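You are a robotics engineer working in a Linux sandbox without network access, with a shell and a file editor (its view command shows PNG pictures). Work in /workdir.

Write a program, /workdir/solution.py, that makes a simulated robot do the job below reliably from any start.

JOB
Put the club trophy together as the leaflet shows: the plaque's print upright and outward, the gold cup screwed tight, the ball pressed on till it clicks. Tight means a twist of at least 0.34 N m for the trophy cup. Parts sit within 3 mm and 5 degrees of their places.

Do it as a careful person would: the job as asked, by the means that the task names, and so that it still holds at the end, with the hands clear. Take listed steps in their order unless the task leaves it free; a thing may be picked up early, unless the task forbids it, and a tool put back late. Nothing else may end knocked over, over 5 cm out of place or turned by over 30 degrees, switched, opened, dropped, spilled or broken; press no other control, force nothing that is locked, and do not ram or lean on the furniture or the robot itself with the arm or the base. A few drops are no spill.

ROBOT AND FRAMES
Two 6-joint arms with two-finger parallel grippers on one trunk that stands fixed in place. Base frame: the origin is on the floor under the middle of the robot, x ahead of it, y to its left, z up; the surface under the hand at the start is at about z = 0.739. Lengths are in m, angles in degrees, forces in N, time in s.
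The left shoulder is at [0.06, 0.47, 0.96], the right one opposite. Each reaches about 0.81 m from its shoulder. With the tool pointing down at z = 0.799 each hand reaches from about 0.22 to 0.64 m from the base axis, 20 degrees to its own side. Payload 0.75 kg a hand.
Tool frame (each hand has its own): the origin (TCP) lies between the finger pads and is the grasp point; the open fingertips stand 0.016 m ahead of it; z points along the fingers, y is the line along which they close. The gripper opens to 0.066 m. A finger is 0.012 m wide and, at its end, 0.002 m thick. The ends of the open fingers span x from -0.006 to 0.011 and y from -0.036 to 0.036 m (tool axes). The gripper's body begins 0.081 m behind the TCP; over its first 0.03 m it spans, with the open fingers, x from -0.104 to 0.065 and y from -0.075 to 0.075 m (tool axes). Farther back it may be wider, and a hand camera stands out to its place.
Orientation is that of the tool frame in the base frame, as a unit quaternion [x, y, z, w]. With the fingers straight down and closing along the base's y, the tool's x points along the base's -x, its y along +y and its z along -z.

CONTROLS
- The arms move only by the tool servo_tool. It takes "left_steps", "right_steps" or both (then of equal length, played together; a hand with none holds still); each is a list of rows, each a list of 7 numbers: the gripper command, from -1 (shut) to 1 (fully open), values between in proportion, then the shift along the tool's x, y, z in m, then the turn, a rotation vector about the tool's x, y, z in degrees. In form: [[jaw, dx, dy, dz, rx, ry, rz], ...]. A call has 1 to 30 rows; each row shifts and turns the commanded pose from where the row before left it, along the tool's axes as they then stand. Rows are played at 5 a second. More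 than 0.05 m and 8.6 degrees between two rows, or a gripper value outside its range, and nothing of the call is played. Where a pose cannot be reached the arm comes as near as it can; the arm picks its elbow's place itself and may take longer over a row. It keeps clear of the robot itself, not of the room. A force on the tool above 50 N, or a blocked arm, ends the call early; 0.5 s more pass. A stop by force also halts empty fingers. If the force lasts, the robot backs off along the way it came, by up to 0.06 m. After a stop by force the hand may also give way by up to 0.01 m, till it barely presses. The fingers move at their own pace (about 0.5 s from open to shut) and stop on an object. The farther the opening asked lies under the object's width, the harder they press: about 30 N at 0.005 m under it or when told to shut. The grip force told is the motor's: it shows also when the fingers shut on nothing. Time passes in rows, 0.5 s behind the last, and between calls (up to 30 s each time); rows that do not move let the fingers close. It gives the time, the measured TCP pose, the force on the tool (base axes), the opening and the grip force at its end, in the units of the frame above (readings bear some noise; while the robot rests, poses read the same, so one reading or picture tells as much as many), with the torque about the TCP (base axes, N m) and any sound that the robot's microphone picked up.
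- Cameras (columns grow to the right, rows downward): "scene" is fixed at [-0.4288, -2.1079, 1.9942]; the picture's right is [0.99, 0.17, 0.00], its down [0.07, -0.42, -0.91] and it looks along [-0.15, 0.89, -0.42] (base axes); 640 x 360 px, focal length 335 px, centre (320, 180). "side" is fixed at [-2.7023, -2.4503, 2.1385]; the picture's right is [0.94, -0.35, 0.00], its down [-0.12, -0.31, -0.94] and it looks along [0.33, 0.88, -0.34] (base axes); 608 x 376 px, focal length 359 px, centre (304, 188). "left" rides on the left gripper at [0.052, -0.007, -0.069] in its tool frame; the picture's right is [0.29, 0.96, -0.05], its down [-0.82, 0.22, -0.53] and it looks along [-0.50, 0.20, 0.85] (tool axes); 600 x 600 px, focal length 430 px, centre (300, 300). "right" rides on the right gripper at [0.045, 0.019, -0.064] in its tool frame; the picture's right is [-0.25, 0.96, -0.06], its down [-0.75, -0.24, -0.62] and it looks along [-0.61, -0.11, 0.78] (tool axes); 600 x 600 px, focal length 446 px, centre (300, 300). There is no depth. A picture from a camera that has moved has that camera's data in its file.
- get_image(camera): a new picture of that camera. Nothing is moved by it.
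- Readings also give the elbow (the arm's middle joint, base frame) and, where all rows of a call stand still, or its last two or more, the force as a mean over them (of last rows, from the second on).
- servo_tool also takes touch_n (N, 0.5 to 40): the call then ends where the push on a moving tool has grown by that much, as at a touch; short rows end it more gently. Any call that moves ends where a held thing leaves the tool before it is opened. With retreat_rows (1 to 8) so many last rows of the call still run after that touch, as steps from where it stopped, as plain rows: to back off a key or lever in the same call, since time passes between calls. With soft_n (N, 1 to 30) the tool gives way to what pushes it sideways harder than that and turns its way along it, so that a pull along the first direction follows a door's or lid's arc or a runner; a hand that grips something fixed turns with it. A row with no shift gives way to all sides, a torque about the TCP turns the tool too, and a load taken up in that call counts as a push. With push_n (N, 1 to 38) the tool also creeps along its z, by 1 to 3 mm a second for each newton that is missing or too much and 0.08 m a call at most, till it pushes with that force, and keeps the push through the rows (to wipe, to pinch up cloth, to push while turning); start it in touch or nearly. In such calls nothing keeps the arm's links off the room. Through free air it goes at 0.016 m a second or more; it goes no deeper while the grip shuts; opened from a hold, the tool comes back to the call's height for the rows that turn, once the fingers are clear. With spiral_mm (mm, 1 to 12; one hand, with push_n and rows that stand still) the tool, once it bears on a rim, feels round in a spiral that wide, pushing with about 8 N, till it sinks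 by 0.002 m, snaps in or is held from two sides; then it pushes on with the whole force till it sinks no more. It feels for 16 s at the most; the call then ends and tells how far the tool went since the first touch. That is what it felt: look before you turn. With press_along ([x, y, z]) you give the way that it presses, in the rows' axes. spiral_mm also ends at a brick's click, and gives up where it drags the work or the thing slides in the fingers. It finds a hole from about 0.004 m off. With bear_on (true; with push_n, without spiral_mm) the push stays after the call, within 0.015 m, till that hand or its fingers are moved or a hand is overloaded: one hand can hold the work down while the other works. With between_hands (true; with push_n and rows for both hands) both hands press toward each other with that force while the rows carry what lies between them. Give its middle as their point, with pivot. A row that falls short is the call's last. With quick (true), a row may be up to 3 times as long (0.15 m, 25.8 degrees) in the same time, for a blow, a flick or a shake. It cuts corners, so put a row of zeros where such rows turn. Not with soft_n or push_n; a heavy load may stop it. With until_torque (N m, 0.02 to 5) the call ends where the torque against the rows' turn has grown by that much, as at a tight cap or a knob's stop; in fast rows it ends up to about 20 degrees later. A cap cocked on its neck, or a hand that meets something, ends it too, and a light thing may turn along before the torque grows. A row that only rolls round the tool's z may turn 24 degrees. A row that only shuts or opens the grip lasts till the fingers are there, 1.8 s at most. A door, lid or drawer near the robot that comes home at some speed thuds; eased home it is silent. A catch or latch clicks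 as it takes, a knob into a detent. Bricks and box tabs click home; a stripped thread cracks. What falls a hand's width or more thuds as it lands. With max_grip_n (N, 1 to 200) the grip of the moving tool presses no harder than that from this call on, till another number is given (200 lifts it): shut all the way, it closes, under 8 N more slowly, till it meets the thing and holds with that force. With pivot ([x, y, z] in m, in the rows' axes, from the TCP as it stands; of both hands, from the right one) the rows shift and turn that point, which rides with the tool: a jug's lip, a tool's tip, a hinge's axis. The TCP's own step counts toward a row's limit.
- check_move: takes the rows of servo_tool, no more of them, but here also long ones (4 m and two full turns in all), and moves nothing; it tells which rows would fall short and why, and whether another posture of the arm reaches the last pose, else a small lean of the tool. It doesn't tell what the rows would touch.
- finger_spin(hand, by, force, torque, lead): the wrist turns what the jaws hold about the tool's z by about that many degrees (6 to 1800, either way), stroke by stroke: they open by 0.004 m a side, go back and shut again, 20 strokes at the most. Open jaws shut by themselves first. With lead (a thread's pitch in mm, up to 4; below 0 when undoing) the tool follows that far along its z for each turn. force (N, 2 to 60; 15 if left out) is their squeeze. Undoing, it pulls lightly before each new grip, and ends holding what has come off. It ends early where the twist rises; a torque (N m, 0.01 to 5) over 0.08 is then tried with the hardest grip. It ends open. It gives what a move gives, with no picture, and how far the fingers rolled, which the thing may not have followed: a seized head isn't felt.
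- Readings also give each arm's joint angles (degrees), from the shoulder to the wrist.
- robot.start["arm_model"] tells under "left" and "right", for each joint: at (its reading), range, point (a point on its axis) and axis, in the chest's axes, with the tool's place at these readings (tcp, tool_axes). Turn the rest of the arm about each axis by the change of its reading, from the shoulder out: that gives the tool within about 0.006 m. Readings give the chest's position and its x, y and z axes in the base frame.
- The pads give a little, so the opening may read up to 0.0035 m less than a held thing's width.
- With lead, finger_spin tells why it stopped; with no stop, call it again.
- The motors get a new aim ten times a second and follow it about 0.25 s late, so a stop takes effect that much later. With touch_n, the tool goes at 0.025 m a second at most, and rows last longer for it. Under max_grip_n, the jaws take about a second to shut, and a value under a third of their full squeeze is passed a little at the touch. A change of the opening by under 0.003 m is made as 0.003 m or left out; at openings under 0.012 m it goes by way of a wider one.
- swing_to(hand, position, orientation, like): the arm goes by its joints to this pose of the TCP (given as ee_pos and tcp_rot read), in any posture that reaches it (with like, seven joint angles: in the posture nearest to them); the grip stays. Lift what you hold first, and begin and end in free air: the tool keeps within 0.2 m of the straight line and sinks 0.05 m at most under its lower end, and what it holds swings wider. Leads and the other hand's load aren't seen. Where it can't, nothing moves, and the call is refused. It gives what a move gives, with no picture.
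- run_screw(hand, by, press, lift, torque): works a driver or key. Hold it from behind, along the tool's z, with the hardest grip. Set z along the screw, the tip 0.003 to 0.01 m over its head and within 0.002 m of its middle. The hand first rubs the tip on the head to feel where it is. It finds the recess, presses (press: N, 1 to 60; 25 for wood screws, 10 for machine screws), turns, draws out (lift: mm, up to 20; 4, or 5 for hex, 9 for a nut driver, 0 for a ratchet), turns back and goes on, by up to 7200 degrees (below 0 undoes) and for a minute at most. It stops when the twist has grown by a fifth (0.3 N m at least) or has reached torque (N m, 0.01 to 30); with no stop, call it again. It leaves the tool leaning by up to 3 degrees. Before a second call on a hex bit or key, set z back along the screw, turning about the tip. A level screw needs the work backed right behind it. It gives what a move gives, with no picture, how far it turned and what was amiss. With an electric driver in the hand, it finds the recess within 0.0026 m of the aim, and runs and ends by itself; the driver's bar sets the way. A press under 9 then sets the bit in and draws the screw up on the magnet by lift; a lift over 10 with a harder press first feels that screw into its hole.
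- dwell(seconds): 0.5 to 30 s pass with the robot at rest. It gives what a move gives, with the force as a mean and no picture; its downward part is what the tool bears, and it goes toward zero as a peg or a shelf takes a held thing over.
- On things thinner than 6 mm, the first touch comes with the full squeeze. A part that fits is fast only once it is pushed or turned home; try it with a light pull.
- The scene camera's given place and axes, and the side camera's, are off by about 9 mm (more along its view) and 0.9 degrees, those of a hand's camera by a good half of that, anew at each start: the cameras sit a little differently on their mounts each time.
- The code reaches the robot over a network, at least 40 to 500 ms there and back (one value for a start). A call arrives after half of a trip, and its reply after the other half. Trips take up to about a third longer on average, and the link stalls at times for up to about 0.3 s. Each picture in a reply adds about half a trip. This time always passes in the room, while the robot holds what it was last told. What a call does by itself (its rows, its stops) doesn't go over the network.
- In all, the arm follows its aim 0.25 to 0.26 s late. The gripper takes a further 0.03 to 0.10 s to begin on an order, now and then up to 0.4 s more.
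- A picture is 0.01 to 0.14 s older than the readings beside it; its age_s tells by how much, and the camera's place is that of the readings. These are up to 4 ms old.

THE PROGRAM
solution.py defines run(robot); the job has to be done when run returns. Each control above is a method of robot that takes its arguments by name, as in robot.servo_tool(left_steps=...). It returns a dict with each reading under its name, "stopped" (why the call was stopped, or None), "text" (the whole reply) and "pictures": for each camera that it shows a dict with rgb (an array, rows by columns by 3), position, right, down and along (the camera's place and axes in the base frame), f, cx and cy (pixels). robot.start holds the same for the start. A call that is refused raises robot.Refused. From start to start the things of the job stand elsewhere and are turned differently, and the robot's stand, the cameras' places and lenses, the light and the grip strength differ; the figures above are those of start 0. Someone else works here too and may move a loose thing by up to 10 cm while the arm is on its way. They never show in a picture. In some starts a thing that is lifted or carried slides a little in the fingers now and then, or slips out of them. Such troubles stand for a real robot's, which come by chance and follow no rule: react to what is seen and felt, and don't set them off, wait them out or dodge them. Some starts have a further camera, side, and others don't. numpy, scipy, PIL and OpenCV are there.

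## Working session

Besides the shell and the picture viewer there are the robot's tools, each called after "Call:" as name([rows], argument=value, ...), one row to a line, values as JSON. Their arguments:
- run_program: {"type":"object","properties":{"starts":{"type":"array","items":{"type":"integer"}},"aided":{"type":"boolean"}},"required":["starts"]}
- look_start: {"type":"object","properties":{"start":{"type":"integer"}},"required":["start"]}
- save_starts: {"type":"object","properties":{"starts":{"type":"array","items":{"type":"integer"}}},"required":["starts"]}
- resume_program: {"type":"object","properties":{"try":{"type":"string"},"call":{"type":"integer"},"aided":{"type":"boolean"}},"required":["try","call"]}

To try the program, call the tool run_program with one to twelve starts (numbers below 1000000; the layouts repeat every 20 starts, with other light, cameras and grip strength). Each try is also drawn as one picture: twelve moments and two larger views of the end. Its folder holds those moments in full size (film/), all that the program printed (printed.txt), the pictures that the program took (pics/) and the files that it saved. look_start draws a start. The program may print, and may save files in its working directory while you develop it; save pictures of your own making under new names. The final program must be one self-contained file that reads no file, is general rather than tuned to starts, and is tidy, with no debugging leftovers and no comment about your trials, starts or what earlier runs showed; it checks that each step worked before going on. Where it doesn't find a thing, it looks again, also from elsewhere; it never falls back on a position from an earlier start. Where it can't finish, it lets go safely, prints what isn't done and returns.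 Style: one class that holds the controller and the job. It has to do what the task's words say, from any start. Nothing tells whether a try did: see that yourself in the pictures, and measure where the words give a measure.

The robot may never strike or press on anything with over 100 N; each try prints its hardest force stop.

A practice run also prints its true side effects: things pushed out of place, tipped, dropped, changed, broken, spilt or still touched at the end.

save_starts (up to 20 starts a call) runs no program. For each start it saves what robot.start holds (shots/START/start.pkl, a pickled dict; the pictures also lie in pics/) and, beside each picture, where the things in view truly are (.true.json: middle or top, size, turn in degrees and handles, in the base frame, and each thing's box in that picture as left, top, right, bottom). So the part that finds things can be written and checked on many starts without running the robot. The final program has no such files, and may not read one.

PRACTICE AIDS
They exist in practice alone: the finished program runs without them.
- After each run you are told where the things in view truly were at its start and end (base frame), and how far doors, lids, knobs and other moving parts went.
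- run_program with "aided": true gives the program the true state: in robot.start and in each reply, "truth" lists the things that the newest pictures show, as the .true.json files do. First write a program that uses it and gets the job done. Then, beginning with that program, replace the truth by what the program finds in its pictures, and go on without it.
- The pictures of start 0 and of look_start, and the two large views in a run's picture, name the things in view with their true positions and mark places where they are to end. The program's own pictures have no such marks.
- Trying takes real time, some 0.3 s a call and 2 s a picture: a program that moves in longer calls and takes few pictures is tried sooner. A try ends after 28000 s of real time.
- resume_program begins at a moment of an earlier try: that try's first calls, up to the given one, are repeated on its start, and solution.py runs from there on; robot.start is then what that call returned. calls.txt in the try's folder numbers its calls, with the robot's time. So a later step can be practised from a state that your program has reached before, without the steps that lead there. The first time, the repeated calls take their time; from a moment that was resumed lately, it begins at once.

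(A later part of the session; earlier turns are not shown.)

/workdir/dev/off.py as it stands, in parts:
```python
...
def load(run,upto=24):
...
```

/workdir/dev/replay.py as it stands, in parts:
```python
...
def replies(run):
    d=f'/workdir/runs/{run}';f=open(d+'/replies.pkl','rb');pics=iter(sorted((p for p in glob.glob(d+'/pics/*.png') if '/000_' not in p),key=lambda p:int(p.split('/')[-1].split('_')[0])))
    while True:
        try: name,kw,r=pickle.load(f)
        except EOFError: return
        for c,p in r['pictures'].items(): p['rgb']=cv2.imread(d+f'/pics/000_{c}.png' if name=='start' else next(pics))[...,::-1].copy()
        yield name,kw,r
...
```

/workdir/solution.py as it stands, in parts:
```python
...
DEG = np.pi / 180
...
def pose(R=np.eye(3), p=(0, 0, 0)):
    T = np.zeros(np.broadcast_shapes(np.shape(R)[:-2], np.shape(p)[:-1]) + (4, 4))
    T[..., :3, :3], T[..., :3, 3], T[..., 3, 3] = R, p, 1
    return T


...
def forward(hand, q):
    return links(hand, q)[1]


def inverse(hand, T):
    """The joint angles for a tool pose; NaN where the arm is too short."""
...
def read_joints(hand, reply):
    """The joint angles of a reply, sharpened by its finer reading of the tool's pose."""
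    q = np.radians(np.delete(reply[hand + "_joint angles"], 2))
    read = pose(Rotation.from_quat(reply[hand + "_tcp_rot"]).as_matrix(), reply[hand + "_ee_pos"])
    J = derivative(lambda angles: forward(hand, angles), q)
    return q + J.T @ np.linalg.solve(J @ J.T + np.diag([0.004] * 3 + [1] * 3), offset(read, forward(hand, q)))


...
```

```bash
cd /workdir && cat src/f_belief.py src/g_seeing.py
```

```text
class TrophyBuilder:
    """The controller and the job."""

    def __init__(self, robot):
        self.robot = robot
        self.reply = robot.start
        self.joints = {hand: read_joints(hand, self.reply) for hand in HANDS}
        self.aims = dict(self.joints)
        self.jaws = dict.fromkeys(HANDS, FULL_GAP)
        self.lag_trim = {hand: np.zeros((2, 6)) for hand in HANDS}
        self.forms = {name: k.form for name, k in KINDS.items()}
        self.random = np.random.default_rng(1)
        self.calibrated = set()
        self.clues = []
        self.bench = None
        self.site = None
        self.widths = dict.fromkeys(HANDS, 0.0)
        self.clicked = False
        self.done = []

        blocks = {"size": (np.zeros(1), np.diag([0.05 ** 2])), "table": (np.array([0.739]), np.diag([0.008 ** 2]))}
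        for hand in HANDS:
            mount = inv(forward(hand, self.joints[hand])) @ camera_pose(self.reply["pictures"][hand])
            blocks[hand, "zeros"] = np.zeros(6), np.diag(np.radians([1, 1.5, 2, 3, 3, 3]) ** 2)
            blocks[hand, "play"] = np.zeros(6), PLAY
            blocks[hand, "mount"] = mount, spread(4.5, 0.45)
        blocks.update({name: (pose(), spread(0, 0)) for name in KINDS})
        ends = np.cumsum([len(c) for _, c in blocks.values()])
        self.slots = {key: slice(end - len(c), end) for (key, (_, c)), end in zip(blocks.items(), ends)}
        self.state = {key: value for key, (value, _) in blocks.items()}
        self.cov = block_diag(*[c for _, c in blocks.values()])
        self.parent = {}
        for hand in HANDS:
            self.assume(lambda: (self.tool(hand) - forward(hand, self.joints[hand]))[:3, 3], [7 * MM] * 3)

    # ------------------------------------------------------------ belief
    # One Kalman filter holds the kit's size, the table's height, the errors of both arms and cameras,
    # and the pose of each thing in its parent: the room, a hand or another thing.

    @property
    def size(self):
        return np.exp(self.state["size"][0])

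    @property
    def table(self):
        return self.state["table"][0]

    def gap(self, hand):
        return self.reply[hand + "_finger_gap"]

    def known(self, name):
        return name in ("room", *HANDS) or (name in self.parent and self.known(self.parent[name]))

    def things(self):
        return [name for name in KINDS if self.known(name)]

    def free_hands(self):
        return [hand for hand in HANDS if not self.held(hand)]

    def held(self, hand):
        return next((name for name, parent in self.parent.items() if parent == hand), None)

    def tool(self, hand, q=None):
        q = self.joints[hand] if q is None else q
        return forward(hand, q + self.state[hand, "zeros"]) @ nudged(pose(), self.state[hand, "play"])

    def solve(self, hand, T):
        """The readings at which the tool truly is at T."""
        return inverse(hand, T @ inv(nudged(pose(), self.state[hand, "play"]))) - self.state[hand, "zeros"]

    def place(self, name):
        if name == "room":
            return pose()
        return self.tool(name) if name in HANDS else self.place(self.parent[name]) @ self.state[name]

    def middle(self, name):
        return apply(self.place(name), self.forms[name].middle * self.size)

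    def sensitivity(self, function):
        """The value of a function of the belief, and its derivative by the state."""
        here = function()
        H = np.zeros((len(offset(here, here)), len(self.cov)))

        def slope(key, step):
            kept, self.state[key] = self.state[key], nudged(self.state[key], 1e-4 * step)
            there, self.state[key] = function(), kept
            return offset(there, here) / 1e-4

        for key, slot in self.slots.items():
            n = slot.stop - slot.start
            if slope(key, np.sqrt(np.arange(n) + 2)).any():
                H[:, slot] = np.transpose([slope(key, step) for step in np.eye(n)])
        return here, H

    def fuse(self, H, information, gradient):
        cross = self.cov @ H.T
        gain = cross @ inv(np.eye(len(H)) + information @ H @ cross)
        self.cov = self.cov - gain @ information @ cross.T
        self.cov = (self.cov + self.cov.T) / 2
        step = gain @ gradient
        self.state = {key: nudged(self.state[key], step[slot]) for key, slot in self.slots.items()}

    def assume(self, function, deviations):
        """Takes in that a function of the belief is zero, within the deviations."""
        miss, H = self.sensitivity(function)
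        information = np.diag(np.power(deviations, -2.0))
        self.fuse(H, information, -information @ miss)

    def loosen(self, name, covariance, pivot=None):
        """Allows that a thing has moved; the covariance is given at pivot, a pose in its parent, or at the thing."""
        T = self.state[name]
        pivot = T if pivot is None else pivot
        B = block_diag(pivot[:3, :3], pivot[:3, :3])
        B[:3, 3:] = np.cross(pivot[:3, :3].T, (T - pivot)[:3, 3]).T
        self.cov[self.slots[name], self.slots[name]] += B @ covariance @ B.T

    def suppose(self, name, T, covariance, parent="room"):
        self.state[name], self.parent[name] = T, parent
        self.cov[self.slots[name]] = self.cov[:, self.slots[name]] = 0
        self.loosen(name, covariance, pose(p=T[:3, 3]))

    def attach(self, name, parent):
        self.state[name], H = self.sensitivity(lambda: inv(self.place(parent)) @ self.place(name))
        self.parent[name] = parent
        change = np.eye(len(self.cov))
        change[self.slots[name]] = H
        self.cov = change @ self.cov @ change.T

    def assume_resting(self, name, rest):
        """Takes in that a thing lies on the table as in rest, whatever its place and heading."""
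        def miss():
            T = self.place(name)
            return np.r_[T[2, 3] - self.table - rest[2, 3] * self.size, T[:2, :3] @ rest[2, :3]]

        lean = dict(ball=90, plaque=2).get(name, 0.15 if rest[2, 2] > 0.99 else 2)
        self.assume(miss, [(2 if name == "plaque" and rest[2, 2] > 0.99 else 0.4) * MM, lean * DEG, lean * DEG])

    def belief(self):
        return copy.deepcopy((self.state, self.cov, self.parent))

    def believe(self, belief):
        self.state, self.cov, self.parent = copy.deepcopy(belief)

    def note(self, reply):
        """Takes in a reply. The play of an arm is forgotten as it moves."""
        self.reply = reply
        self.clicked |= "cup" in self.done and any(sound in str(reply.get("heard")) for sound in ("snap", "click"))
        for hand in HANDS:
            q, slot = read_joints(hand, reply), self.slots[hand, "play"]
            kept = np.exp(-np.sqrt(norm(q - self.joints[hand]) / 1.5))
            self.joints[hand] = q
            self.state[hand, "play"] = kept * self.state[hand, "play"]
            self.cov[slot] *= kept
            self.cov[:, slot] *= kept
            self.cov[slot, slot] += (1 - kept ** 2) * PLAY
    # ------------------------------------------------------------ seeing

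    def photograph(self, hand, picture=None):
        view = prepare(picture or self.robot.get_image(camera=hand)["pictures"][hand])
        view.hand, view.joints = hand, dict(self.joints)
        view.grippers = {h: gripper_shape(self.gap(h), whole=h != hand) for h in HANDS}
        if hand not in self.calibrated and self.gap(hand) > 0.06:
            self.calibrate_camera(view)
        return view

    def camera(self, view):
        return self.tool(view.hand, view.joints[view.hand]) @ self.state[view.hand, "mount"]

    def in_view(self, view, T):
        """The pose in the camera's frame at which a nominal shape looks as the true thing does at T."""
        return scaled(inv(self.camera(view)) @ T, 1 / self.size)

    def screens(self, view, name):
        """The shapes that may hide a thing, with their poses in the view."""
        shrink = pose(np.eye(3) / self.size) @ inv(self.camera(view))
        others = [(view.grippers[hand], shrink @ self.tool(hand, view.joints[hand])) for hand in HANDS] + [(DECK, shrink)]
        others += [(self.forms[other], self.in_view(view, self.place(other))) for other in self.things() if other != name]
        target = apply(shrink, self.middle(name))

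        def extent(form, middle):
            return np.arcsin(form.radius / norm(middle)) if form.radius < norm(middle) else np.pi

        return [(form, T) for form, T in others if angle(apply(T, form.middle), target)
                < extent(form, apply(T, form.middle)) + extent(self.forms[name], target) + 0.05]

    def calibrate_camera(self, view):
        """Finds where the camera sits from the fingertips in its picture."""
        expected, H = self.sensitivity(lambda: inv(self.state[view.hand, "mount"]))
        fit = locate(view, fingertip_shape(self.gap(view.hand)), expected, 1.3 * H @ self.cov @ H.T, tries=48)
        if fit and fit.support > 0.7:
            self.fuse(H, *testimony(fit, expected, spread(0.4, 0.2)))
            self.calibrated.add(view.hand)

    def unsettle(self, name, amount=1.0):
        """Allows for the moves that a thing can make unnoticed where it is."""
        if self.parent[name] in HANDS:
            self.loosen(name, amount ** 2 * spread((4, 0.5, 5), (2, 8, 4)), PADS)
        elif self.parent[name] != "room":
            self.loosen(name, amount ** 2 * spread((1.5, 1.5, 4), 3))
        else:
            lean = 20 if name == "ball" else 3 if name == "plaque" or KINDS[name] is CUE else 0.1
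            self.loosen(name, amount ** 2 * spread((5, 5, 0.1), (lean, lean, max(lean, 5))), pose(p=self.state[name][:3, 3]))

    def measure(self, view, name, stale=False):
        """Fits a thing to a picture and takes the fit in. Gives the share of the thing that was seen,
        or, negative, the share that should have been seen and wasn't."""
        form, screens = self.forms[name], self.screens(view, name)
        expected, H = self.sensitivity(lambda: self.in_view(view, self.place(name)))
        samples = trace(view, form, expected, screens)
        if samples.share < 0.15 or len(samples.index) < 25:
            return 0.0
        kept = self.cov.copy()
        self.unsettle(name)
        wide, self.cov = H @ self.cov @ H.T + spread(1.5, 1), kept
        tight = H @ self.cov @ H.T
        fits = []
        for covariance, tries in ((tight + wide / 16, 6), (wide, 30)):
            fit = locate(view, form, expected, covariance, screens, tries)
            fits += [fit] if fit and convincing(fit, KINDS[name].support, not stale) else []
            if fits and fit and fit.support > KINDS[name].support + 0.1:
                break
        if not fits:
            return -samples.share
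        fit = max(fits, key=merit)
        peg = fit.supports[fit.samples.pieces == 1]
        if name == "ball" and self.parent[name] != "cup" and len(peg) > 30 and peg.mean() < 0.3:
            self.forms[name] = GLOBE
        noise = spread(0.15, 0.3) + (stale or name in ("rack", "stand")) * spread(0.8, 0.3)
        information, gradient = testimony(fit, expected, noise)
        relief = [gradient @ c @ inv(np.eye(6) + information @ c) @ gradient for c in (tight, wide)]
        if relief[1] - relief[0] > 30:
            self.unsettle(name)
            self.cov[self.slots[view.hand, "play"], self.slots[view.hand, "play"]] += PLAY
        self.fuse(H, information, gradient)
        return fit.share

    def look(self, hand, *names):
        """Takes a picture and measures the named things in it."""
        view = self.photograph(hand)
        view.seen = {name: self.measure(view, name) for name in names if self.known(name)}
        return view

    def sightings(self, view, name, rests):
        """Scores and poses of where a picture may show a thing that lies on the table in one of the rests."""
        form, camera, found = self.forms[name], self.camera(view), []
        rests = shift(z=self.table) @ scaled(rests, self.size)
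        colour = cv2.blur(view.maps[KINDS[name].colours].max(0), (2, 2))
        away = cv2.distanceTransform((colour < 0.4).astype(np.uint8), cv2.DIST_L2, 3)
        fingers = [(view.grippers[view.hand], pose(np.eye(3) / self.size) @ inv(self.state[view.hand, "mount"]))]

        def along(ray, rest):
            ray, middle = camera[:3, :3] @ unit(ray), apply(rest, form.middle * self.size)
            return shift(*(camera[:3, 3] - middle + ray * (middle[2] - camera[2, 3]) / min(ray[2], -0.01))[:2]) @ rest

        def slid(T, reach, screens=()):
            score, moved = slide(view, form, scaled(inv(camera) @ T, 1 / self.size), reach, screens)
            return score, along(apply(moved, form.middle), T)

        for v, u in itertools.product(*[range(50, n, 100) for n in view.rgb.shape[:2]]):
            ray = np.r_[((u, v) - view.centre) / view.f, 1]
            distance = norm((along(ray, rests[0]) - camera)[:3, 3])
            if distance < 0.65 and away[v // 2, u // 2] < 35 + 0.25 * view.f * form.radius / distance:
                best = sorted((slid(along(ray, rest), 56) for rest in rests), key=lambda s: -s[0])
                found += [slid(T, 10, fingers) for _, T in best[:4]]
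        return found

    def search(self, name, views, rests):
        """Looks for a thing all over these pictures. It counts as found if more than one of them shows it;
        a single one gives a clue."""
        self.parent.pop(name, None)
        found = sorted(((score, T, view) for view in views for score, T in self.sightings(view, name, rests)),
                       key=lambda s: -s[0])
        before, tried, best = self.belief(), [], (0.5, self.belief())
        for _, T, source in found:
            if any(norm(offset(T, other) / np.repeat([0.03, 0.4], 3)) < 1 for other in tried):
                continue
            tried.append(T)
            self.suppose(name, T, spread(20, 6))
            self.assume_resting(name, scaled(shift(z=-self.table) @ T, 1 / self.size))
            evidence = self.measure(source, name, stale=True)
            if evidence > 0:
                evidence += sum(self.measure(view, name, stale=True) for view in views if view is not source)
            if evidence > best[0]:
                best = evidence, self.belief()
            self.believe(before)
            if evidence > 1.7 or len(tried) == 8:
                break
        self.believe(best[1])
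        if name in self.parent and best[0] < 1.1:
            self.clues.append(self.middle(name))
            self.believe(before)
        return name in self.parent

    def vantage(self, hand, points, distances, elevations, ignore, earlier, side):
        """The cost and the tool pose of the best view of the points that differs from the earlier views
        and lies towards the vector side."""
        focus, eye = points.mean(0), self.state[hand, "mount"][:3, 3]
        grid = np.array(list(itertools.product(range(0, 360, 20), elevations, distances)))
        cameras = shift(*focus) @ about_z(grid[:, 0]) @ about_y(90 + grid[:, 1]) @ shift(z=-grid[:, 2])
        tools = cameras[:, None] @ about_z(np.arange(0, 360, 30)) @ inv(pose(rot_between(EZ, unit(0.04 * EZ - eye)), eye))
        cost = self.effort(hand, [tools], margin=0.05, tips=1)
        cost += 0.15 * np.nan_to_num(norm(self.solve(hand, tools) - self.joints[hand], axis=-1))
        cost += (np.abs(grid[:, 1:] - grid[0, 1:]) @ (1 / 40, 6))[:, None]
        cost += (norm(side) + cameras[:, :3, 2] @ side)[:, None]
        screens = [(self.forms[name], self.place(name) @ pose(self.size * np.eye(3)))
                   for name in self.things() if name not in ignore]
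        screens += [(gripper_shape(self.gap(OTHER[hand]), whole=True), self.tool(OTHER[hand])), (DECK, pose())]
        for i in np.flatnonzero(np.isfinite(cost).any(1)):
            eye = cameras[i, :3, 3]
            cost[i] += 5 * np.any([hidden(form, apply(inv(T), eye), apply(inv(T), points)) for form, T in screens], 0).mean()
            cost[i] += sum(2 * (unit(self.camera(view)[:3, 3] - focus) @ unit(eye - focus)) ** 4 for view in earlier)
        best = np.unravel_index(cost.argmin(), cost.shape)
        return cost[best], tools[best]

    def go_and_see(self, points, distances, elevations, ignore=(), earlier=(), side=(0, 0, 0)):
        """Takes the best placed free hand to a good view of the points, and names it."""
        options = {hand: self.vantage(hand, points, distances, elevations, ignore, earlier, side)
                   for hand in self.free_hands()}
        hand = min(options, key=lambda h: options[h][0])
        if not np.isfinite(options[hand][0]):
            raise RuntimeError("no camera can get a view")
        self.travel(hand, options[hand][1])
        self.set_jaws(hand, FULL_GAP)
        return hand

    def corners(self, name):
        corners = self.forms[name].corners
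        return apply(self.place(name), corners[::len(corners) // 30 + 1] * self.size)

    def inspect(self, name, earlier=(), elevations=(55, 40, 70, 85), side=(0, 0, 0)):
        """Has a close look at a thing, and at the base if it sits on that."""
        distances = 0.1 + 1.7 * self.forms[name].radius + np.array([0.02, 0.07, 0.13, 0.2])
        hand = self.go_and_see(self.corners(name), distances, elevations, [name], earlier, side)
        return self.look(hand, *self.bearers(name), name)

    def bearers(self, name):
        parent = self.parent[name]
        return self.bearers(parent) + [parent] if parent in KINDS else []

    def survey(self, jitter):
        """Pictures of the whole work place from above."""
        views = []
        for hand in HANDS:
            self.park(hand)
        for hand in self.free_hands():
            self.set_jaws(hand, FULL_GAP)
            views.append(self.photograph(hand))
            for x, y, heading, lean in STATIONS + jitter * self.random.uniform(-1, 1, STATIONS.shape) * (0.03, 0.05, 30, 10):
                T = shift(x, -SENSE[hand] * y, self.table + 0.31) @ about_z(SENSE[hand] * heading) @ about_y(180 + lean)
                if self.effort(hand, [T[None]], margin=0.03, tips=1) < 3:
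                    self.travel(hand, T)
                    views.append(self.photograph(hand))
            self.park(hand)
        return views

    def confirm(self, name, views, T, covariance, parent="room"):
        """Whether the pictures show a thing at about T in parent; if not, it stays unknown."""
        self.parent.pop(name, None)
        before = self.belief()
        self.suppose(name, T, covariance, parent)
        if sum(self.measure(view, name, stale=True) for view in views) < 0.9:
            self.believe(before)
        return name in self.parent

    def find_in_holder(self, name, views):
        holder, slots = HOLDERS[name]
        for slot in scaled(np.array(slots), MM * self.size) if holder in self.parent else ():
            taken = any(norm((self.place(other) - self.place(holder) @ slot)[:3, 3]) < 0.02
                        for other in HOLDERS if other in self.parent and other != name)
            if not taken and self.confirm(name, views, slot, spread((4, 4, 1), 2), holder):
                self.attach(name, "room")
                return True
        return False

    def identify(self, name, views):
        """Looks for a thing in the pictures: in its holder or seat, standing on the table, or fallen over."""
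        kind, seat = KINDS[name], SEATS.get(name)
        plain = self.forms[name] = dict(ball=GLOBE, plaque=BLANK).get(name, kind.form)
        if name in HOLDERS and self.find_in_holder(name, views):
            return
        if self.done and seat and self.known(seat.host):
            if self.confirm(name, views, scaled(seat.pose @ shift(z=seat.proud), self.size), spread(4, 4), seat.host):
                return
        guises = dict(plaque=[kind.form], stand=[stand_shape(filled=True), plain]).get(name, [plain])
        for self.forms[name], rests in itertools.product(guises, (kind.rests, kind.fallen)):
            if rests is not None and self.search(name, views, rests):
                break
        self.forms[name] = plain

    def look_round(self, point):
        """Pictures of the table round a point, from high above."""
        views, around = [], np.r_[point[:2], self.table + 0.02] + directions(20) * (0.09, 0.09, 0)
        for _ in range(3):
            views.append(self.photograph(self.go_and_see(around, (0.33, 0.4), (70, 60, 82), (), views)))
        return views

    def find_missing(self):
        """Finds what is missing. Looks in turn where there are clues and over the whole table, from new places each time."""
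        for attempt in itertools.count():
            clues, self.clues = self.clues, []
            if all(self.known(name) for name in ("base", *SEATS)):
                return
            if attempt == 7:
                raise LookupError("can't find the " + " or the ".join(name for name in KINDS if name not in self.parent))
            views = self.survey(jitter=attempt > 1) if attempt % 2 else sum(map(self.look_round, clues[:3]), [])
            for name in self.things():
                if self.parent[name] == "room" and sum(self.measure(view, name, stale=True) for view in views) < -1.2:
                    del self.parent[name]
            for name in KINDS:
                if views and name not in self.parent:
                    self.identify(name, views)
            if self.bench is None and self.known("rack"):
                self.bench = inv(self.place("rack"))

    def find_peg(self):
        """Finds which way the ball's peg points."""
        parent = self.parent["ball"]
        ways = [rot_between(-EZ, way) for way in directions(260) if way[2] > -0.5 or parent in HANDS]
        scores, views = np.zeros(len(ways)), []
        while len(views) < 2 or scores.max() < 0.25:
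            if len(views) == 5:
                raise RuntimeError("the ball's peg doesn't show")
            view = self.inspect("ball", views)
            self.require(view, "ball")
            views.append(view)
            screens = self.screens(view, "ball")
            for i, R in enumerate(ways):
                T = self.in_view(view, pose(R, self.place("ball")[:3, 3]))
                cover = screens + [(GLOBE, T)]
                scores[i] += trace(view, PEG, T, cover).share * (slide(view, PEG, T, 1, cover)[0] - 0.8)
        self.forms["ball"] = KINDS["ball"].form
        self.suppose("ball", pose(ways[scores.argmax()], self.place("ball")[:3, 3]), spread(2, 12))
        for view in views:
            self.measure(view, "ball", stale=view is not views[-1])
        self.attach("ball", parent)

    def read_print(self, view):
        """Turns the believed plaque so that its print is where the view shows it."""
        self.require(view, "plaque")
        T = self.in_view(view, self.place("plaque"))
        printed, balance = lettering(view, T, self.screens(view, "plaque"))
        if printed is not None and printed != (inv(T)[1, 3] < 0):
            self.state["plaque"] = self.state["plaque"] @ BACK_TO_FRONT
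        if printed and abs(balance) > 0.025:
            self.forms["plaque"] = KINDS["plaque"].form
            if balance < 0:
                self.state["plaque"] = self.state["plaque"] @ UPSIDE_DOWN
                self.unsettle("plaque", 0.2)

    def require(self, view, name):
        """Gives a thing up for lost if it should have shown in the view and didn't."""
        if view.seen[name] < -0.3:
            self.lose(name)

    def lose(self, name):
        self.clues = [self.middle(name)]
        del self.parent[name]
        raise RuntimeError(f"the {name} isn't where it was")
```

```bash
cd /workdir && cat dev/rec.py dev/full.py dev/short.sh dev/rd.py dev/ed.py; ls runs | tail -12; ls runs/020_start10 | head -30
```

```text
import pickle,time,traceback,os
np.set_printoptions(precision=2,suppress=True,linewidth=220)
cv2.setNumThreads(1)
LOG=open('log.txt','w')
def log(*a): print(*a,file=LOG,flush=True)
class Recorder:
    def __init__(s,robot):
        s.r=robot;s.start=robot.start;s.Refused=robot.Refused;s.n=0;s.f=open('replies.pkl','wb');s.save('start',{},s.start);s.truth={}
    def save(s,name,kw,r):
        r=dict(r);r['pictures']={c:{k:v for k,v in p.items() if k!='rgb'} for c,p in r['pictures'].items()}
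        pickle.dump((name,kw,r),s.f);s.f.flush()
    def __getattr__(s,name):
        def call(**kw):
            r=getattr(s.r,name)(**kw);s.n+=1;s.save(name,kw,r)
            extra=[l for l in r['text'].split('\n') if l and not l.startswith(('t:','left_','right_','chest','head','left joints','right joints','stops so far'))]
            if extra and name!='get_image': log('  >>',s.n,name,str(extra)[:230])
            return r
        return call
def fmt(d): return '[%s | %s]'%(' '.join('%.1f'%x for x in d[:3]/MM),' '.join('%.1f'%x for x in d[3:]/DEG))
class Dev(TrophyBuilder):
    fits=[]
    def rel(s,n):
        T=inv(s.goal(n))@s.place(n);d=offset(T,pose())
        if n!='plaque': d[3:]=np.cross(EZ,T[:3,2])
        d[:2]=apply(T,SEATS[n].tip*s.size*EZ)[:2]
        return fmt(d)
    def look(s,hand,*names):
        s.txt='';v=super().look(hand,*names);n=s.held('left') or s.held('right')
        log(s.robot.n,'look',hand,s.txt,(n+' '+s.rel(n)) if n in SEATS and SEATS[n].host in s.parent else '');return v
    def measure(s,view,name,stale=False):
        global LAST
        LAST=[];s.uns=0;a=s.in_view(view,s.place(name));r=super().measure(view,name,stale);b=s.in_view(view,s.place(name))
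        if r and not stale:
            f=max([f for f in LAST if f],key=merit,default=None);m=s.forms[name].middle
            s.txt=getattr(s,'txt','')+' %s(%.1f s%.2f d%.1f%s)'%(name[:3],r,f.support if f else 0,norm(apply(a,m)-apply(b,m))/MM,'!'*(s.uns-1))
            if f: pickle.dump((s.robot.n,name,r,imaged(view,f.samples,f.pose)[0].astype('f4'),f.supports.astype('f2'),f.support,f.colours),FITS);FITS.flush()
        return r
    def unsettle(s,*a): s.uns=getattr(s,'uns',0)+1;return super().unsettle(*a)
    def settle(s,hand,T,tip,tol):
        n=s.robot.n;e=lambda:fmt(offset(inv(T@tip)@s.tool(hand)@tip,pose()));a=e();super().settle(hand,T,tip,tol)
        if s.robot.n>n: log(s.robot.n,' settle',s.robot.n-n,a,'->',e())
    def glide(s,hand,T,*a,**k):
        super().glide(hand,T,*a,**k);n=s.held(hand)
        log(s.robot.n,' glide',fmt(offset(s.tool(hand),T)),'F',s.reply[hand+'_contact_force'],'gap %.1f'%(s.gap(hand)/MM),s.rel(n) if n in SEATS and SEATS[n].host in s.parent else '')
FITS=open('fits.pkl','wb');LAST=[];_locate=locate
def locate(*a,**k):
    f=_locate(*a,**k);LAST.append(f);return f
def _wrap(m):
    def f(s,*a,**k):
        x=[v for v in a if isinstance(v,str)]
        if m=='pick': x+=[a[1].hand,'cost %.1f tilt %.0f'%(s.handling(a[1].hand,a[0],s.place(a[0]),a[1].grip[None],a[1].width)[0][0],angle(a[1].grip[:3,2],-EZ)/DEG),(a[1].grip@PADS)[:3,3].round(3)*1e3,'at',s.middle(a[0]).round(3)*1e3,'up %.2f'%s.place(a[0])[2,2]]
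        if m=='drag': x+=[s.rod()[:2,3],s.site]
        log(s.robot.n,'==',m,*x,'t %.0f cpu %.0f'%(s.reply['t'],time.process_time()))
        try: r=getattr(TrophyBuilder,m)(s,*a,**k)
        except Exception as e:
            if not hasattr(e,'told'): log(s.robot.n,'XX',m,repr(e),'<',*[f.name for f in traceback.extract_tb(e.__traceback__)[2:] if f.name!='f']);e.told=1
            raise
        if m=='seated': log(s.robot.n,'== seated?',a[0],r,s.rel(a[0]))
        if m=='identify': log(s.robot.n,'== found?',a[0],s.parent.get(a[0]),*([s.middle(a[0]).round(3)*1e3,s.place(a[0])[:3,2]] if s.known(a[0]) else []))
        return r
    return f
for _m in 'survey identify find_peg pick insert release put_down screw press drag hand_over show_print read_print seated'.split():
    if hasattr(TrophyBuilder,_m): setattr(Dev,_m,_wrap(_m))
def _twist(s,h):
    t=TrophyBuilder.twist(s,h);t>.15 and log(s.robot.n,' twist %.2f q6 %.1f'%(t,s.joints[h][5]/DEG),s.reply[h+'_contact_force'],'z %.1f'%(s.tool(h)[2,3]/MM));return t
Dev.twist=_twist
def _adv(s,n):
    keep(s,str(s.robot.n))
    try: TrophyBuilder.advance(s,n)
    except (KeyError,IndexError) as e: log(traceback.format_exc());raise ValueError(e)
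    except Exception as e:
        if not hasattr(e,'told'): log(s.robot.n,'XX',repr(e),'<',*[f.name for f in traceback.extract_tb(e.__traceback__)[2:] if f.name!='f'])
        raise
Dev.advance=_adv
_let=lettering
def lettering(*a):
    r=_let(*a);log('== lettering',r);return r
START=int(os.getcwd().split('start')[-1].split('_')[0])
def seed(robot):
    import sys;sys.path.insert(0,'/workdir/dev');src=open('/workdir/dev/replay.py').read();exec(src[src.index('def true_world'):],globals())
    b=Dev(Recorder(robot))
    for h in HANDS: b.photograph(h,robot.start['pictures'][h]);b.anchor(h)
    s,tz,W=true_world(START)
    b.assume(lambda:np.array([b.size-s,b.table-tz]),[.01,.002])
    for n in KINDS:
        b.suppose(n,W[n],spread((3,3,1.5),(.3,.3,1)))
        if KINDS[n].rests is not None: b.assume_resting(n,KINDS[n].rests[0])
    if b.place('rack')[0,1]<0: b.state['rack']=b.state['rack']@about_z(180)
    b.forms['ball']=GLOBE
    for h in HANDS: b.park(h)
    return b
def keep(b,tag):
    pickle.dump({k:v for k,v in b.__dict__.items() if k!='robot'},open('state_%s.pkl'%tag,'wb'))
def revive(robot,run,tag):
    b=Dev.__new__(Dev);b.__dict__.update(pickle.load(open('/workdir/runs/%s_start%d/state_%s.pkl'%(run,START,tag),'rb')));b.robot=Recorder(robot);return b
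def run(robot):
    b=Dev(Recorder(robot));b.build();log('== END',b.done);keep(b,'end')
#!/bin/bash
for r in "$@"; do echo "--- $r"; grep -E '==|XX|>>' runs/$r/log.txt | grep -vE 'identify|== release|== seated |read_print|hardest press|torque grew' | grep -vE '^2[0-9] == found\? [a-z ]* room' | sed -E 's/ t [0-9]+ cpu [0-9]+//; s/RuntimeError//; s/ +/ /g' | cut -c1-170 | uniq; done
# rd.py run hand a b [step]: readings
import sys,pickle,numpy as np
run,h,a,b=sys.argv[1:5];k=int(sys.argv[5]) if len(sys.argv)>5 else 1
f=open(f'/workdir/runs/{run}/replies.pkl','rb')
for i in range(int(b)+1):
    n,kw,r=pickle.load(f)
    if i>=int(a) and (i-int(a))%k==0 and n!='get_image': print(i,*['%.1f'%(x*1e3) for x in r[h+'_ee_pos']],'F',*['%.0f'%x for x in r[h+'_contact_force']],'Mz',r[h+'_moment'][2],'q6',r[h+'_joint angles'][6],'gap %.1f'%(r[h+'_finger_gap']*1e3))
import glob
def sub(a,b):
    hits=[f for f in glob.glob('/workdir/src/*.py') if a in open(f).read()]
    assert len(hits)==1 and open(hits[0]).read().count(a)==1,(hits,a[:70])
    s=open(hits[0]).read();open(hits[0],'w').write(s.replace(a,b))
def method(name,text):
    """replace a whole def"""
    import re
    for f in glob.glob('/workdir/src/*.py'):
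        s=open(f).read();m=re.search(r'^( *)def %s\('%name,s,re.M)
        if m:
            e=re.compile(r'\n\n+(?= {0,%d}\S)'%len(m.group(1))).search(s,m.end())
            end=e.start() if e else len(s.rstrip('\n'))
            open(f,'w').write(s[:m.start()]+text.strip('\n')+s[end:] if text else s[:m.start()]+(s[e.end():] if e else ''));return
    raise KeyError(name)
016_start0
017_start11
017_start6
018_start11
018_start6
019_start0
019_start11
019_start7
020_start0
020_start10
020_start11
020_start7
calls.txt
film
film.png
fits.pkl
log.txt
pics
printed.txt
replies.pkl
solution.py
state_100.pkl
state_126.pkl
state_147.pkl
state_150.pkl
state_161.pkl
state_183.pkl
state_185.pkl
state_2.pkl
state_200.pkl
state_224.pkl
state_480.pkl
state_530.pkl
state_537.pkl
state_59.pkl
state_611.pkl
state_618.pkl
state_694.pkl
state_701.pkl
state_75.pkl
state_96.pkl
state_end.pkl
```

```bash
cd /workdir && python dev/rd.py 020_start10 left 224 232 8; grep -n "== screw" runs/020_start10/log.txt; awk '$1>=224 && $1<=535' runs/020_start10/log.txt | cut -c1-120 | awk 'NR<12 || NR%3==0' | head -70
```

```text
224 373.0 -75.3 955.6 F 5 -9 -0 Mz 0.03 q6 -22.9 gap 64.4
142:227 == screw t 463 cpu 87
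214:488 == screw t 834 cpu 98
239:571 == screw t 1017 cpu 127
264:654 == screw t 1197 cpu 154
224  glide [-0.1 -0.3 -1.2 | 0.1 0.2 0.3] F [5.4, -9.1, -0.2] gap 64.4 
224 == seated cup t 460 cpu 86
227 look left  bas(0.2 s0.66 d1.0) cup(0.9 s0.65 d0.7) 
227 == seated? cup True [0.3 0.2 4.2 | -0.1 0.0 0.0]
227 == screw t 463 cpu 87
230 look right  cup(0.8 s0.85 d3.5) 
231  glide [-0.3 -0.6 -2.3 | -0.4 0.0 -0.4] F [0.5, 1.2, 2.8] gap 65.5 
232 look right  cup(0.9 s0.85 d0.9) 
233  glide [-0.6 0.2 -2.4 | -0.4 0.4 -0.2] F [0.8, 1.9, 1.5] gap 65.5 
236  settle 1 [-1.6 0.3 1.6 | -0.1 -0.3 0.1] -> [-0.4 0.3 1.4 | -0.1 0.1 -0.0]
273  settle 10 [-3.8 1.6 3.8 | -0.2 -0.5 0.0] -> [-5.0 1.6 4.5 | 0.2 0.9 0.0]
294  twist 0.17 q6 107.7 [1.0, -3.1, 13.5] z 914.1
372  twist 0.17 q6 92.9 [3.0, 4.0, 6.6] z 911.6
410  twist 0.30 q6 -33.4 [2.1, 2.0, 10.8] z 914.0
416  twist 0.32 q6 -32.6 [8.1, 5.7, 32.9] z 914.1
419  twist 0.37 q6 -31.7 [5.7, 3.1, 32.7] z 914.1
422  twist 0.32 q6 -30.0 [6.6, 4.3, 27.8] z 912.9
425  twist 0.36 q6 -29.3 [3.7, 0.3, 25.2] z 912.9
428  twist 0.42 q6 -28.4 [3.6, 0.9, 23.0] z 912.8
431  twist 0.41 q6 -26.6 [6.3, 3.5, 27.8] z 912.2
437  twist 0.27 q6 -14.7 [5.3, 2.1, 26.7] z 910.7
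440  twist 0.39 q6 -14.3 [4.6, 0.5, 25.3] z 910.7
443  twist 0.30 q6 -12.7 [6.9, 4.2, 28.2] z 910.0
449  twist 0.17 q6 -0.3 [3.2, 0.2, 22.5] z 905.2
456  twist 0.27 q6 11.3 [5.3, 1.8, 21.6] z 901.9
459  twist 0.31 q6 11.8 [5.4, 1.6, 21.7] z 901.7
462  twist 0.49 q6 12.8 [3.2, -1.0, 22.6] z 901.4
465  twist 0.46 q6 14.3 [5.7, 3.6, 23.0] z 900.1
468  twist 0.26 q6 15.8 [5.2, 6.4, 25.0] z 899.2
471  twist 0.47 q6 16.4 [3.7, 5.1, 20.9] z 899.2
477  glide [-5.1 -3.4 -5.3 | -0.4 0.3 0.5] F [0.2, -0.4, -3.6] gap 64.8 
486 == identify base t 823 cpu 90
488 look left  bas(0.5 s0.59 d1.7) cup(0.8 s0.70 d4.3) 
492 look right  bas(0.3 s0.81 d1.3) cup(0.8 s0.88 d0.5) 
504  settle 10 [4.0 0.8 2.7 | 0.2 0.6 -0.2] -> [7.0 0.4 8.0 | -0.0 -0.0 -0.0]
527  settle 10 [-3.8 1.1 5.5 | -0.1 -0.5 0.2] -> [-4.4 1.1 6.5 | 0.5 1.1 0.1]
530 == seated cup t 903 cpu 99
```

```bash
cd /workdir && python dev/rd.py 020_start10 right 236 278 2; echo; python dev/rd.py 020_start10 right 490 530 2
```

```text
236 394.2 -107.3 916.8 F 0 0 -2 Mz 0.01 q6 -158.0 gap 65.5
238 394.6 -107.2 917.5 F 5 5 13 Mz -0.04 q6 -158.0 gap 50.0
240 394.6 -107.2 917.5 F 1 3 8 Mz 0.05 q6 -130.3 gap 50.0
242 394.5 -107.2 917.4 F 5 6 11 Mz 0.02 q6 -102.4 gap 50.0
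244 394.5 -107.1 917.3 F 2 1 6 Mz 0.05 q6 -74.3 gap 50.0
246 394.5 -107.1 917.1 F 7 7 11 Mz 0.03 q6 -46.2 gap 50.0
248 394.5 -107.1 917.1 F 4 3 9 Mz 0.0 q6 -18.4 gap 50.0
250 394.6 -107.1 917.0 F 3 3 5 Mz 0.01 q6 9.6 gap 50.0
252 394.6 -107.2 917.0 F 3 3 3 Mz 0.05 q6 37.4 gap 50.0
254 394.4 -107.3 916.8 F 3 3 3 Mz 0.04 q6 65.7 gap 50.0
256 394.2 -107.5 916.7 F 3 1 4 Mz 0.06 q6 93.5 gap 50.0
258 394.1 -107.6 916.5 F 5 5 9 Mz 0.0 q6 121.7 gap 50.0
260 394.1 -107.5 916.3 F 5 4 6 Mz 0.02 q6 135.6 gap 50.0
262 392.2 -109.6 913.3 F -1 -1 -2 Mz 0.01 q6 -77.0 gap 65.8
264 392.9 -108.8 916.9 F 3 3 -2 Mz -0.03 q6 -158.1 gap 65.8
266 391.1 -109.7 912.6 F -2 -3 -1 Mz -0.02 q6 -157.7 gap 65.8
268 391.0 -110.1 912.9 F -3 -3 -1 Mz 0.03 q6 -157.9 gap 65.8
270 390.2 -110.2 911.0 F -1 -1 -3 Mz 0.0 q6 -158.1 gap 65.8
272 390.9 -111.1 914.3 F -4 -4 0 Mz -0.03 q6 -158.1 gap 65.8
274 390.3 -110.4 913.5 F -6 -6 0 Mz 0.04 q6 -157.9 gap 49.7
276 389.6 -109.6 913.2 F 5 6 9 Mz 0.06 q6 -144.6 gap 49.7
278 388.6 -109.0 913.1 F 6 8 12 Mz 0.08 q6 -116.4 gap 49.7

490 402.8 -151.0 971.7 F -5 -6 -2 Mz 0.04 q6 2.0 gap 64.8
496 382.6 -116.1 938.2 F 3 3 -1 Mz 0.0 q6 2.3 gap 64.8
498 382.0 -116.9 930.8 F 4 4 1 Mz -0.03 q6 2.3 gap 64.8
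500 380.7 -119.3 930.4 F -4 -5 -1 Mz 0.06 q6 2.3 gap 64.8
502 381.5 -120.3 929.6 F -3 -3 -2 Mz -0.02 q6 2.3 gap 64.8
504 380.7 -120.5 928.7 F -2 -4 -2 Mz 0.01 q6 2.3 gap 64.8
506 382.7 -118.1 910.5 F -3 -4 0 Mz 0.02 q6 2.2 gap 64.8
508 383.3 -117.1 910.5 F -0 1 2 Mz 0.0 q6 2.3 gap 64.8
510 381.1 -118.8 910.0 F -3 -3 0 Mz -0.02 q6 2.2 gap 64.8
512 381.1 -119.4 908.6 F -1 -2 1 Mz 0.0 q6 2.3 gap 64.8
514 380.2 -119.8 908.5 F 0 1 -3 Mz 0.02 q6 2.4 gap 64.8
516 376.3 -124.3 902.9 F 4 5 1 Mz -0.02 q6 2.2 gap 64.8
518 377.4 -122.0 905.7 F 4 5 -1 Mz -0.04 q6 -158.0 gap 64.8
520 376.6 -123.3 902.0 F 1 1 1 Mz -0.05 q6 -157.5 gap 65.1
522 375.6 -124.2 902.7 F 1 2 -4 Mz -0.06 q6 -157.6 gap 65.1
524 375.4 -123.7 900.7 F -2 -1 1 Mz -0.14 q6 -158.0 gap 65.1
526 375.6 -123.9 901.7 F -1 -2 0 Mz -0.07 q6 -158.0 gap 65.1
528 376.1 -124.3 902.2 F -3 -4 0 Mz -0.03 q6 -157.9 gap 0.0
530 372.4 -129.0 946.2 F 0 -0 -3 Mz 0.07 q6 -158.1 gap 65.1
```

```bash
cd /workdir && python dev/pics.py 020_start10 3 420 230 232 488 492 494 ; ls runs/020_start10/pics | awk -F_ '$1>=220 && $1<=540' | grep png | tr '\n' ' '
```

```text
222_left.png 224_left.png 234_left.png 237_left.png 240_right.png 243_right.png 250_right.png 256_right.png 258_right.png 263_left.png 266_right.png 268_right.png 527_right.png 529_right.png 531_left.png 533_right.png 535_left.png 539_right.png 
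```

View /tmp/m.png

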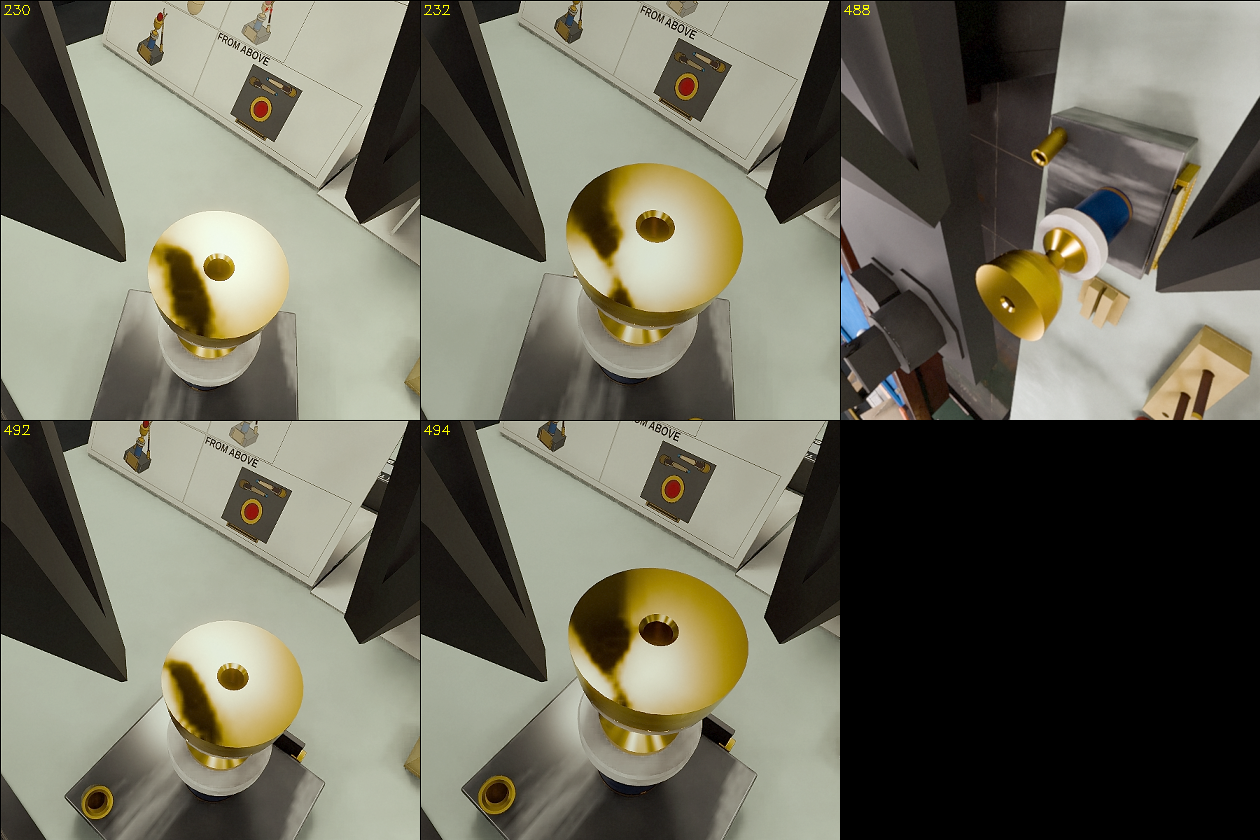

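```bash
cd /workdir && cat > dev/aim.py <<'E'
# aim.py run hand a b step: measured - aim per joint (deg), model lag at rest
import sys,pickle,numpy as np
exec(''.join(open(f'/workdir/src/{n}.py').read()+'\n' for n in 'a_geom b_shapes d_vision c_parts e_arm'.split() if n!='d_vision') if 0 else open('/workdir/solution.py').read().split('class TrophyBuilder')[0])
np.set_printoptions(precision=2,suppress=True,linewidth=200)
run,h,a,b=sys.argv[1:5];k=int(sys.argv[5]) if len(sys.argv)>5 else 1
f=open(f'/workdir/runs/{run}/replies.pkl','rb');T=None
for i in range(int(b)+1):
    try: n,kw,r=pickle.load(f)
    except EOFError: break
    mv=False
    if n=='swing_to' and kw['hand']==h: T=pose(Rotation.from_quat(kw['orientation']).as_matrix(),kw['position']);mv=True
    if n=='servo_tool' and h+'_steps' in kw:
        mv=True
        for row in kw[h+'_steps']: T=T@pose(Rotation.from_rotvec(row[4:],degrees=True).as_matrix(),row[1:4])
    if i>=int(a) and mv and (i-int(a))%k==0:
        q=read_joints(h,r);print(i,n[:5],(q-inverse(h,T))/DEG,'dxyz',((forward(h,q)-T)[:3,3]*1e3).round(1),'F',np.round(r[h+'_contact_force']),'q6 %.0f'%(q[5]/DEG),'gap %.0f'%(r[h+'_finger_gap']*1e3))
E
python dev/aim.py 020_start10 right 225 280 1 | awk 'NR<12 || NR>30 || NR%4==0'
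```

```text
229 servo [ 0.22 -0.09  1.42 -0.19 -0.72  0.01] dxyz [-2.7 -1.3 -6.5] F [-6. -6. -3.] q6 -2 gap 66
231 servo [-0.05  0.25  0.09  0.05  0.21  0.08] dxyz [-0.5 -1.2 -2.6] F [0. 1. 3.] q6 -1 gap 66
233 servo [ 0.17  0.61 -0.39 -0.2   0.64  0.34] dxyz [-1.  -0.1 -3.1] F [1. 2. 2.] q6 -1 gap 66
234 servo [ 0.12  1.47  0.35  0.06 -0.13 -0.12] dxyz [ -2.2  -0.8 -14.5] F [2. 4. 0.] q6 -2 gap 66
235 servo [ 0.16  1.43  0.57  0.05 -0.05  0.29] dxyz [ -3.2  -1.6 -15.2] F [2. 2. 0.] q6 -158 gap 66
236 servo [ 0.3   2.62  0.7  -0.03  0.11  0.11] dxyz [ -4.9  -2.1 -26.1] F [ 0.  0. -2.] q6 -158 gap 66
237 servo [ 0.32  2.56  0.74 -0.02 -0.06  0.13] dxyz [ -4.8  -1.6 -25.8] F [1. 3. 1.] q6 -158 gap 50
238 servo [ 0.06  0.16 -0.02 -0.23 -0.18 -0.08] dxyz [ 0.6  0.4 -1.2] F [ 5.  5. 13.] q6 -158 gap 50
239 servo [ 0.06  0.18 -0.05 -0.22 -0.14 -0.67] dxyz [ 0.6  0.4 -1.2] F [2. 3. 9.] q6 -145 gap 50
240 servo [ 0.07  0.17 -0.03 -0.24 -0.17 -0.39] dxyz [ 0.6  0.4 -1.2] F [1. 3. 8.] q6 -130 gap 50
241 servo [ 0.09  0.15  0.02 -0.27 -0.2  -0.56] dxyz [ 0.5  0.4 -1.3] F [ 4.  6. 11.] q6 -116 gap 50
242 servo [ 0.07  0.15  0.01 -0.22 -0.2  -0.49] dxyz [ 0.5  0.4 -1.3] F [ 5.  6. 11.] q6 -102 gap 50
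246 servo [ 0.06  0.11  0.14 -0.19 -0.39 -0.25] dxyz [ 0.5  0.5 -1.6] F [ 7.  7. 11.] q6 -46 gap 50
250 servo [ 0.06  0.11  0.16 -0.21 -0.44 -0.47] dxyz [ 0.6  0.5 -1.7] F [3. 3. 5.] q6 10 gap 50
254 servo [ 0.07  0.12  0.18 -0.23 -0.39 -0.41] dxyz [ 0.4  0.3 -1.9] F [3. 3. 3.] q6 66 gap 50
258 servo [ 0.03  0.1   0.27 -0.12 -0.39 -0.36] dxyz [ 0.1  0.  -2.2] F [5. 5. 9.] q6 122 gap 50
261 servo [ 0.13  1.53  0.6   0.08 -0.24 -0.08] dxyz [ -2.9  -1.4 -16.2] F [2. 3. 1.] q6 136 gap 66
262 servo [ 0.1   1.06  1.53  0.11 -0.8   0.41] dxyz [ -4.1  -3.  -16.9] F [-1. -1. -2.] q6 -77 gap 66
263 servo [ 0.09  0.98  1.7   0.06 -0.68  0.15] dxyz [ -4.6  -4.  -17. ] F [ 1.  0. -0.] q6 -158 gap 66
264 servo [ 0.    1.94  1.67 -0.03 -0.62 -0.18] dxyz [ -4.   -5.1 -25.2] F [ 3.  3. -2.] q6 -158 gap 66
265 servo [ 0.21  1.33  1.36 -0.18 -0.37  0.07] dxyz [ -4.5  -3.6 -18.2] F [2. 2. 0.] q6 -158 gap 66
266 servo [ 0.38  0.28  1.77  0.   -0.93  0.37] dxyz [ -5.8  -1.8 -11.3] F [-2. -3. -1.] q6 -158 gap 66
267 servo [ 0.37  0.56  1.5  -0.28 -0.62  0.27] dxyz [ -4.9  -2.5 -12.2] F [-4. -5. -2.] q6 -158 gap 66
268 servo [ 0.36  0.28  1.53 -0.18 -0.65  0.22] dxyz [ -5.   -2.2 -10. ] F [-3. -3. -1.] q6 -158 gap 66
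269 servo [ 0.39  0.22  1.84 -0.05 -0.85 -0.12] dxyz [ -6.1  -2.3 -11.1] F [-2. -3. -0.] q6 -158 gap 66
270 servo [ 0.24  1.46  1.75  0.08 -0.83 -0.3 ] dxyz [ -5.7  -3.3 -21.4] F [-1. -1. -3.] q6 -158 gap 66
271 servo [ 0.39  1.79  1.84 -0.01 -0.86 -0.04] dxyz [ -6.5  -2.6 -24.7] F [ 2.  4. -2.] q6 -158 gap 66
272 servo [-0.06 -0.09  1.75 -0.25 -0.67 -0.14] dxyz [-2.6 -5.4 -7.9] F [-4. -4.  0.] q6 -158 gap 66
273 servo [ 0.32 -0.26  1.81 -0.22 -0.82 -0.12] dxyz [-4.9 -2.8 -6.8] F [-4. -5.  0.] q6 -158 gap 66
274 servo [ 0.32 -0.22  1.76 -0.09 -0.76 -0.13] dxyz [-5.3 -2.5 -6.9] F [-6. -6.  0.] q6 -158 gap 50
275 servo [ 0.12 -0.46  0.37 -0.25 -0.71 -0.05] dxyz [0.6 1.1 2.1] F [ 6.  6. 14.] q6 -158 gap 50
276 servo [ 0.26 -0.52  0.51 -0.26 -0.99 -0.76] dxyz [-0.2  2.2  1.9] F [5. 6. 9.] q6 -145 gap 50
277 servo [ 0.35 -0.58  0.61 -0.25 -1.08 -0.44] dxyz [-0.8  2.7  1.9] F [ 5.  7. 10.] q6 -130 gap 50
278 servo [ 0.39 -0.57  0.61 -0.24 -1.05 -0.57] dxyz [-1.1  2.8  1.8] F [ 6.  8. 12.] q6 -116 gap 50
279 servo [ 0.37 -0.57  0.62 -0.16 -1.08 -0.44] dxyz [-1.2  2.9  1.7] F [ 6.  9. 12.] q6 -102 gap 50
280 servo [ 0.38 -0.57  0.62 -0.2  -1.05 -0.73] dxyz [-1.2  2.8  1.7] F [ 6.  8. 12.] q6 -89 gap 50
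```

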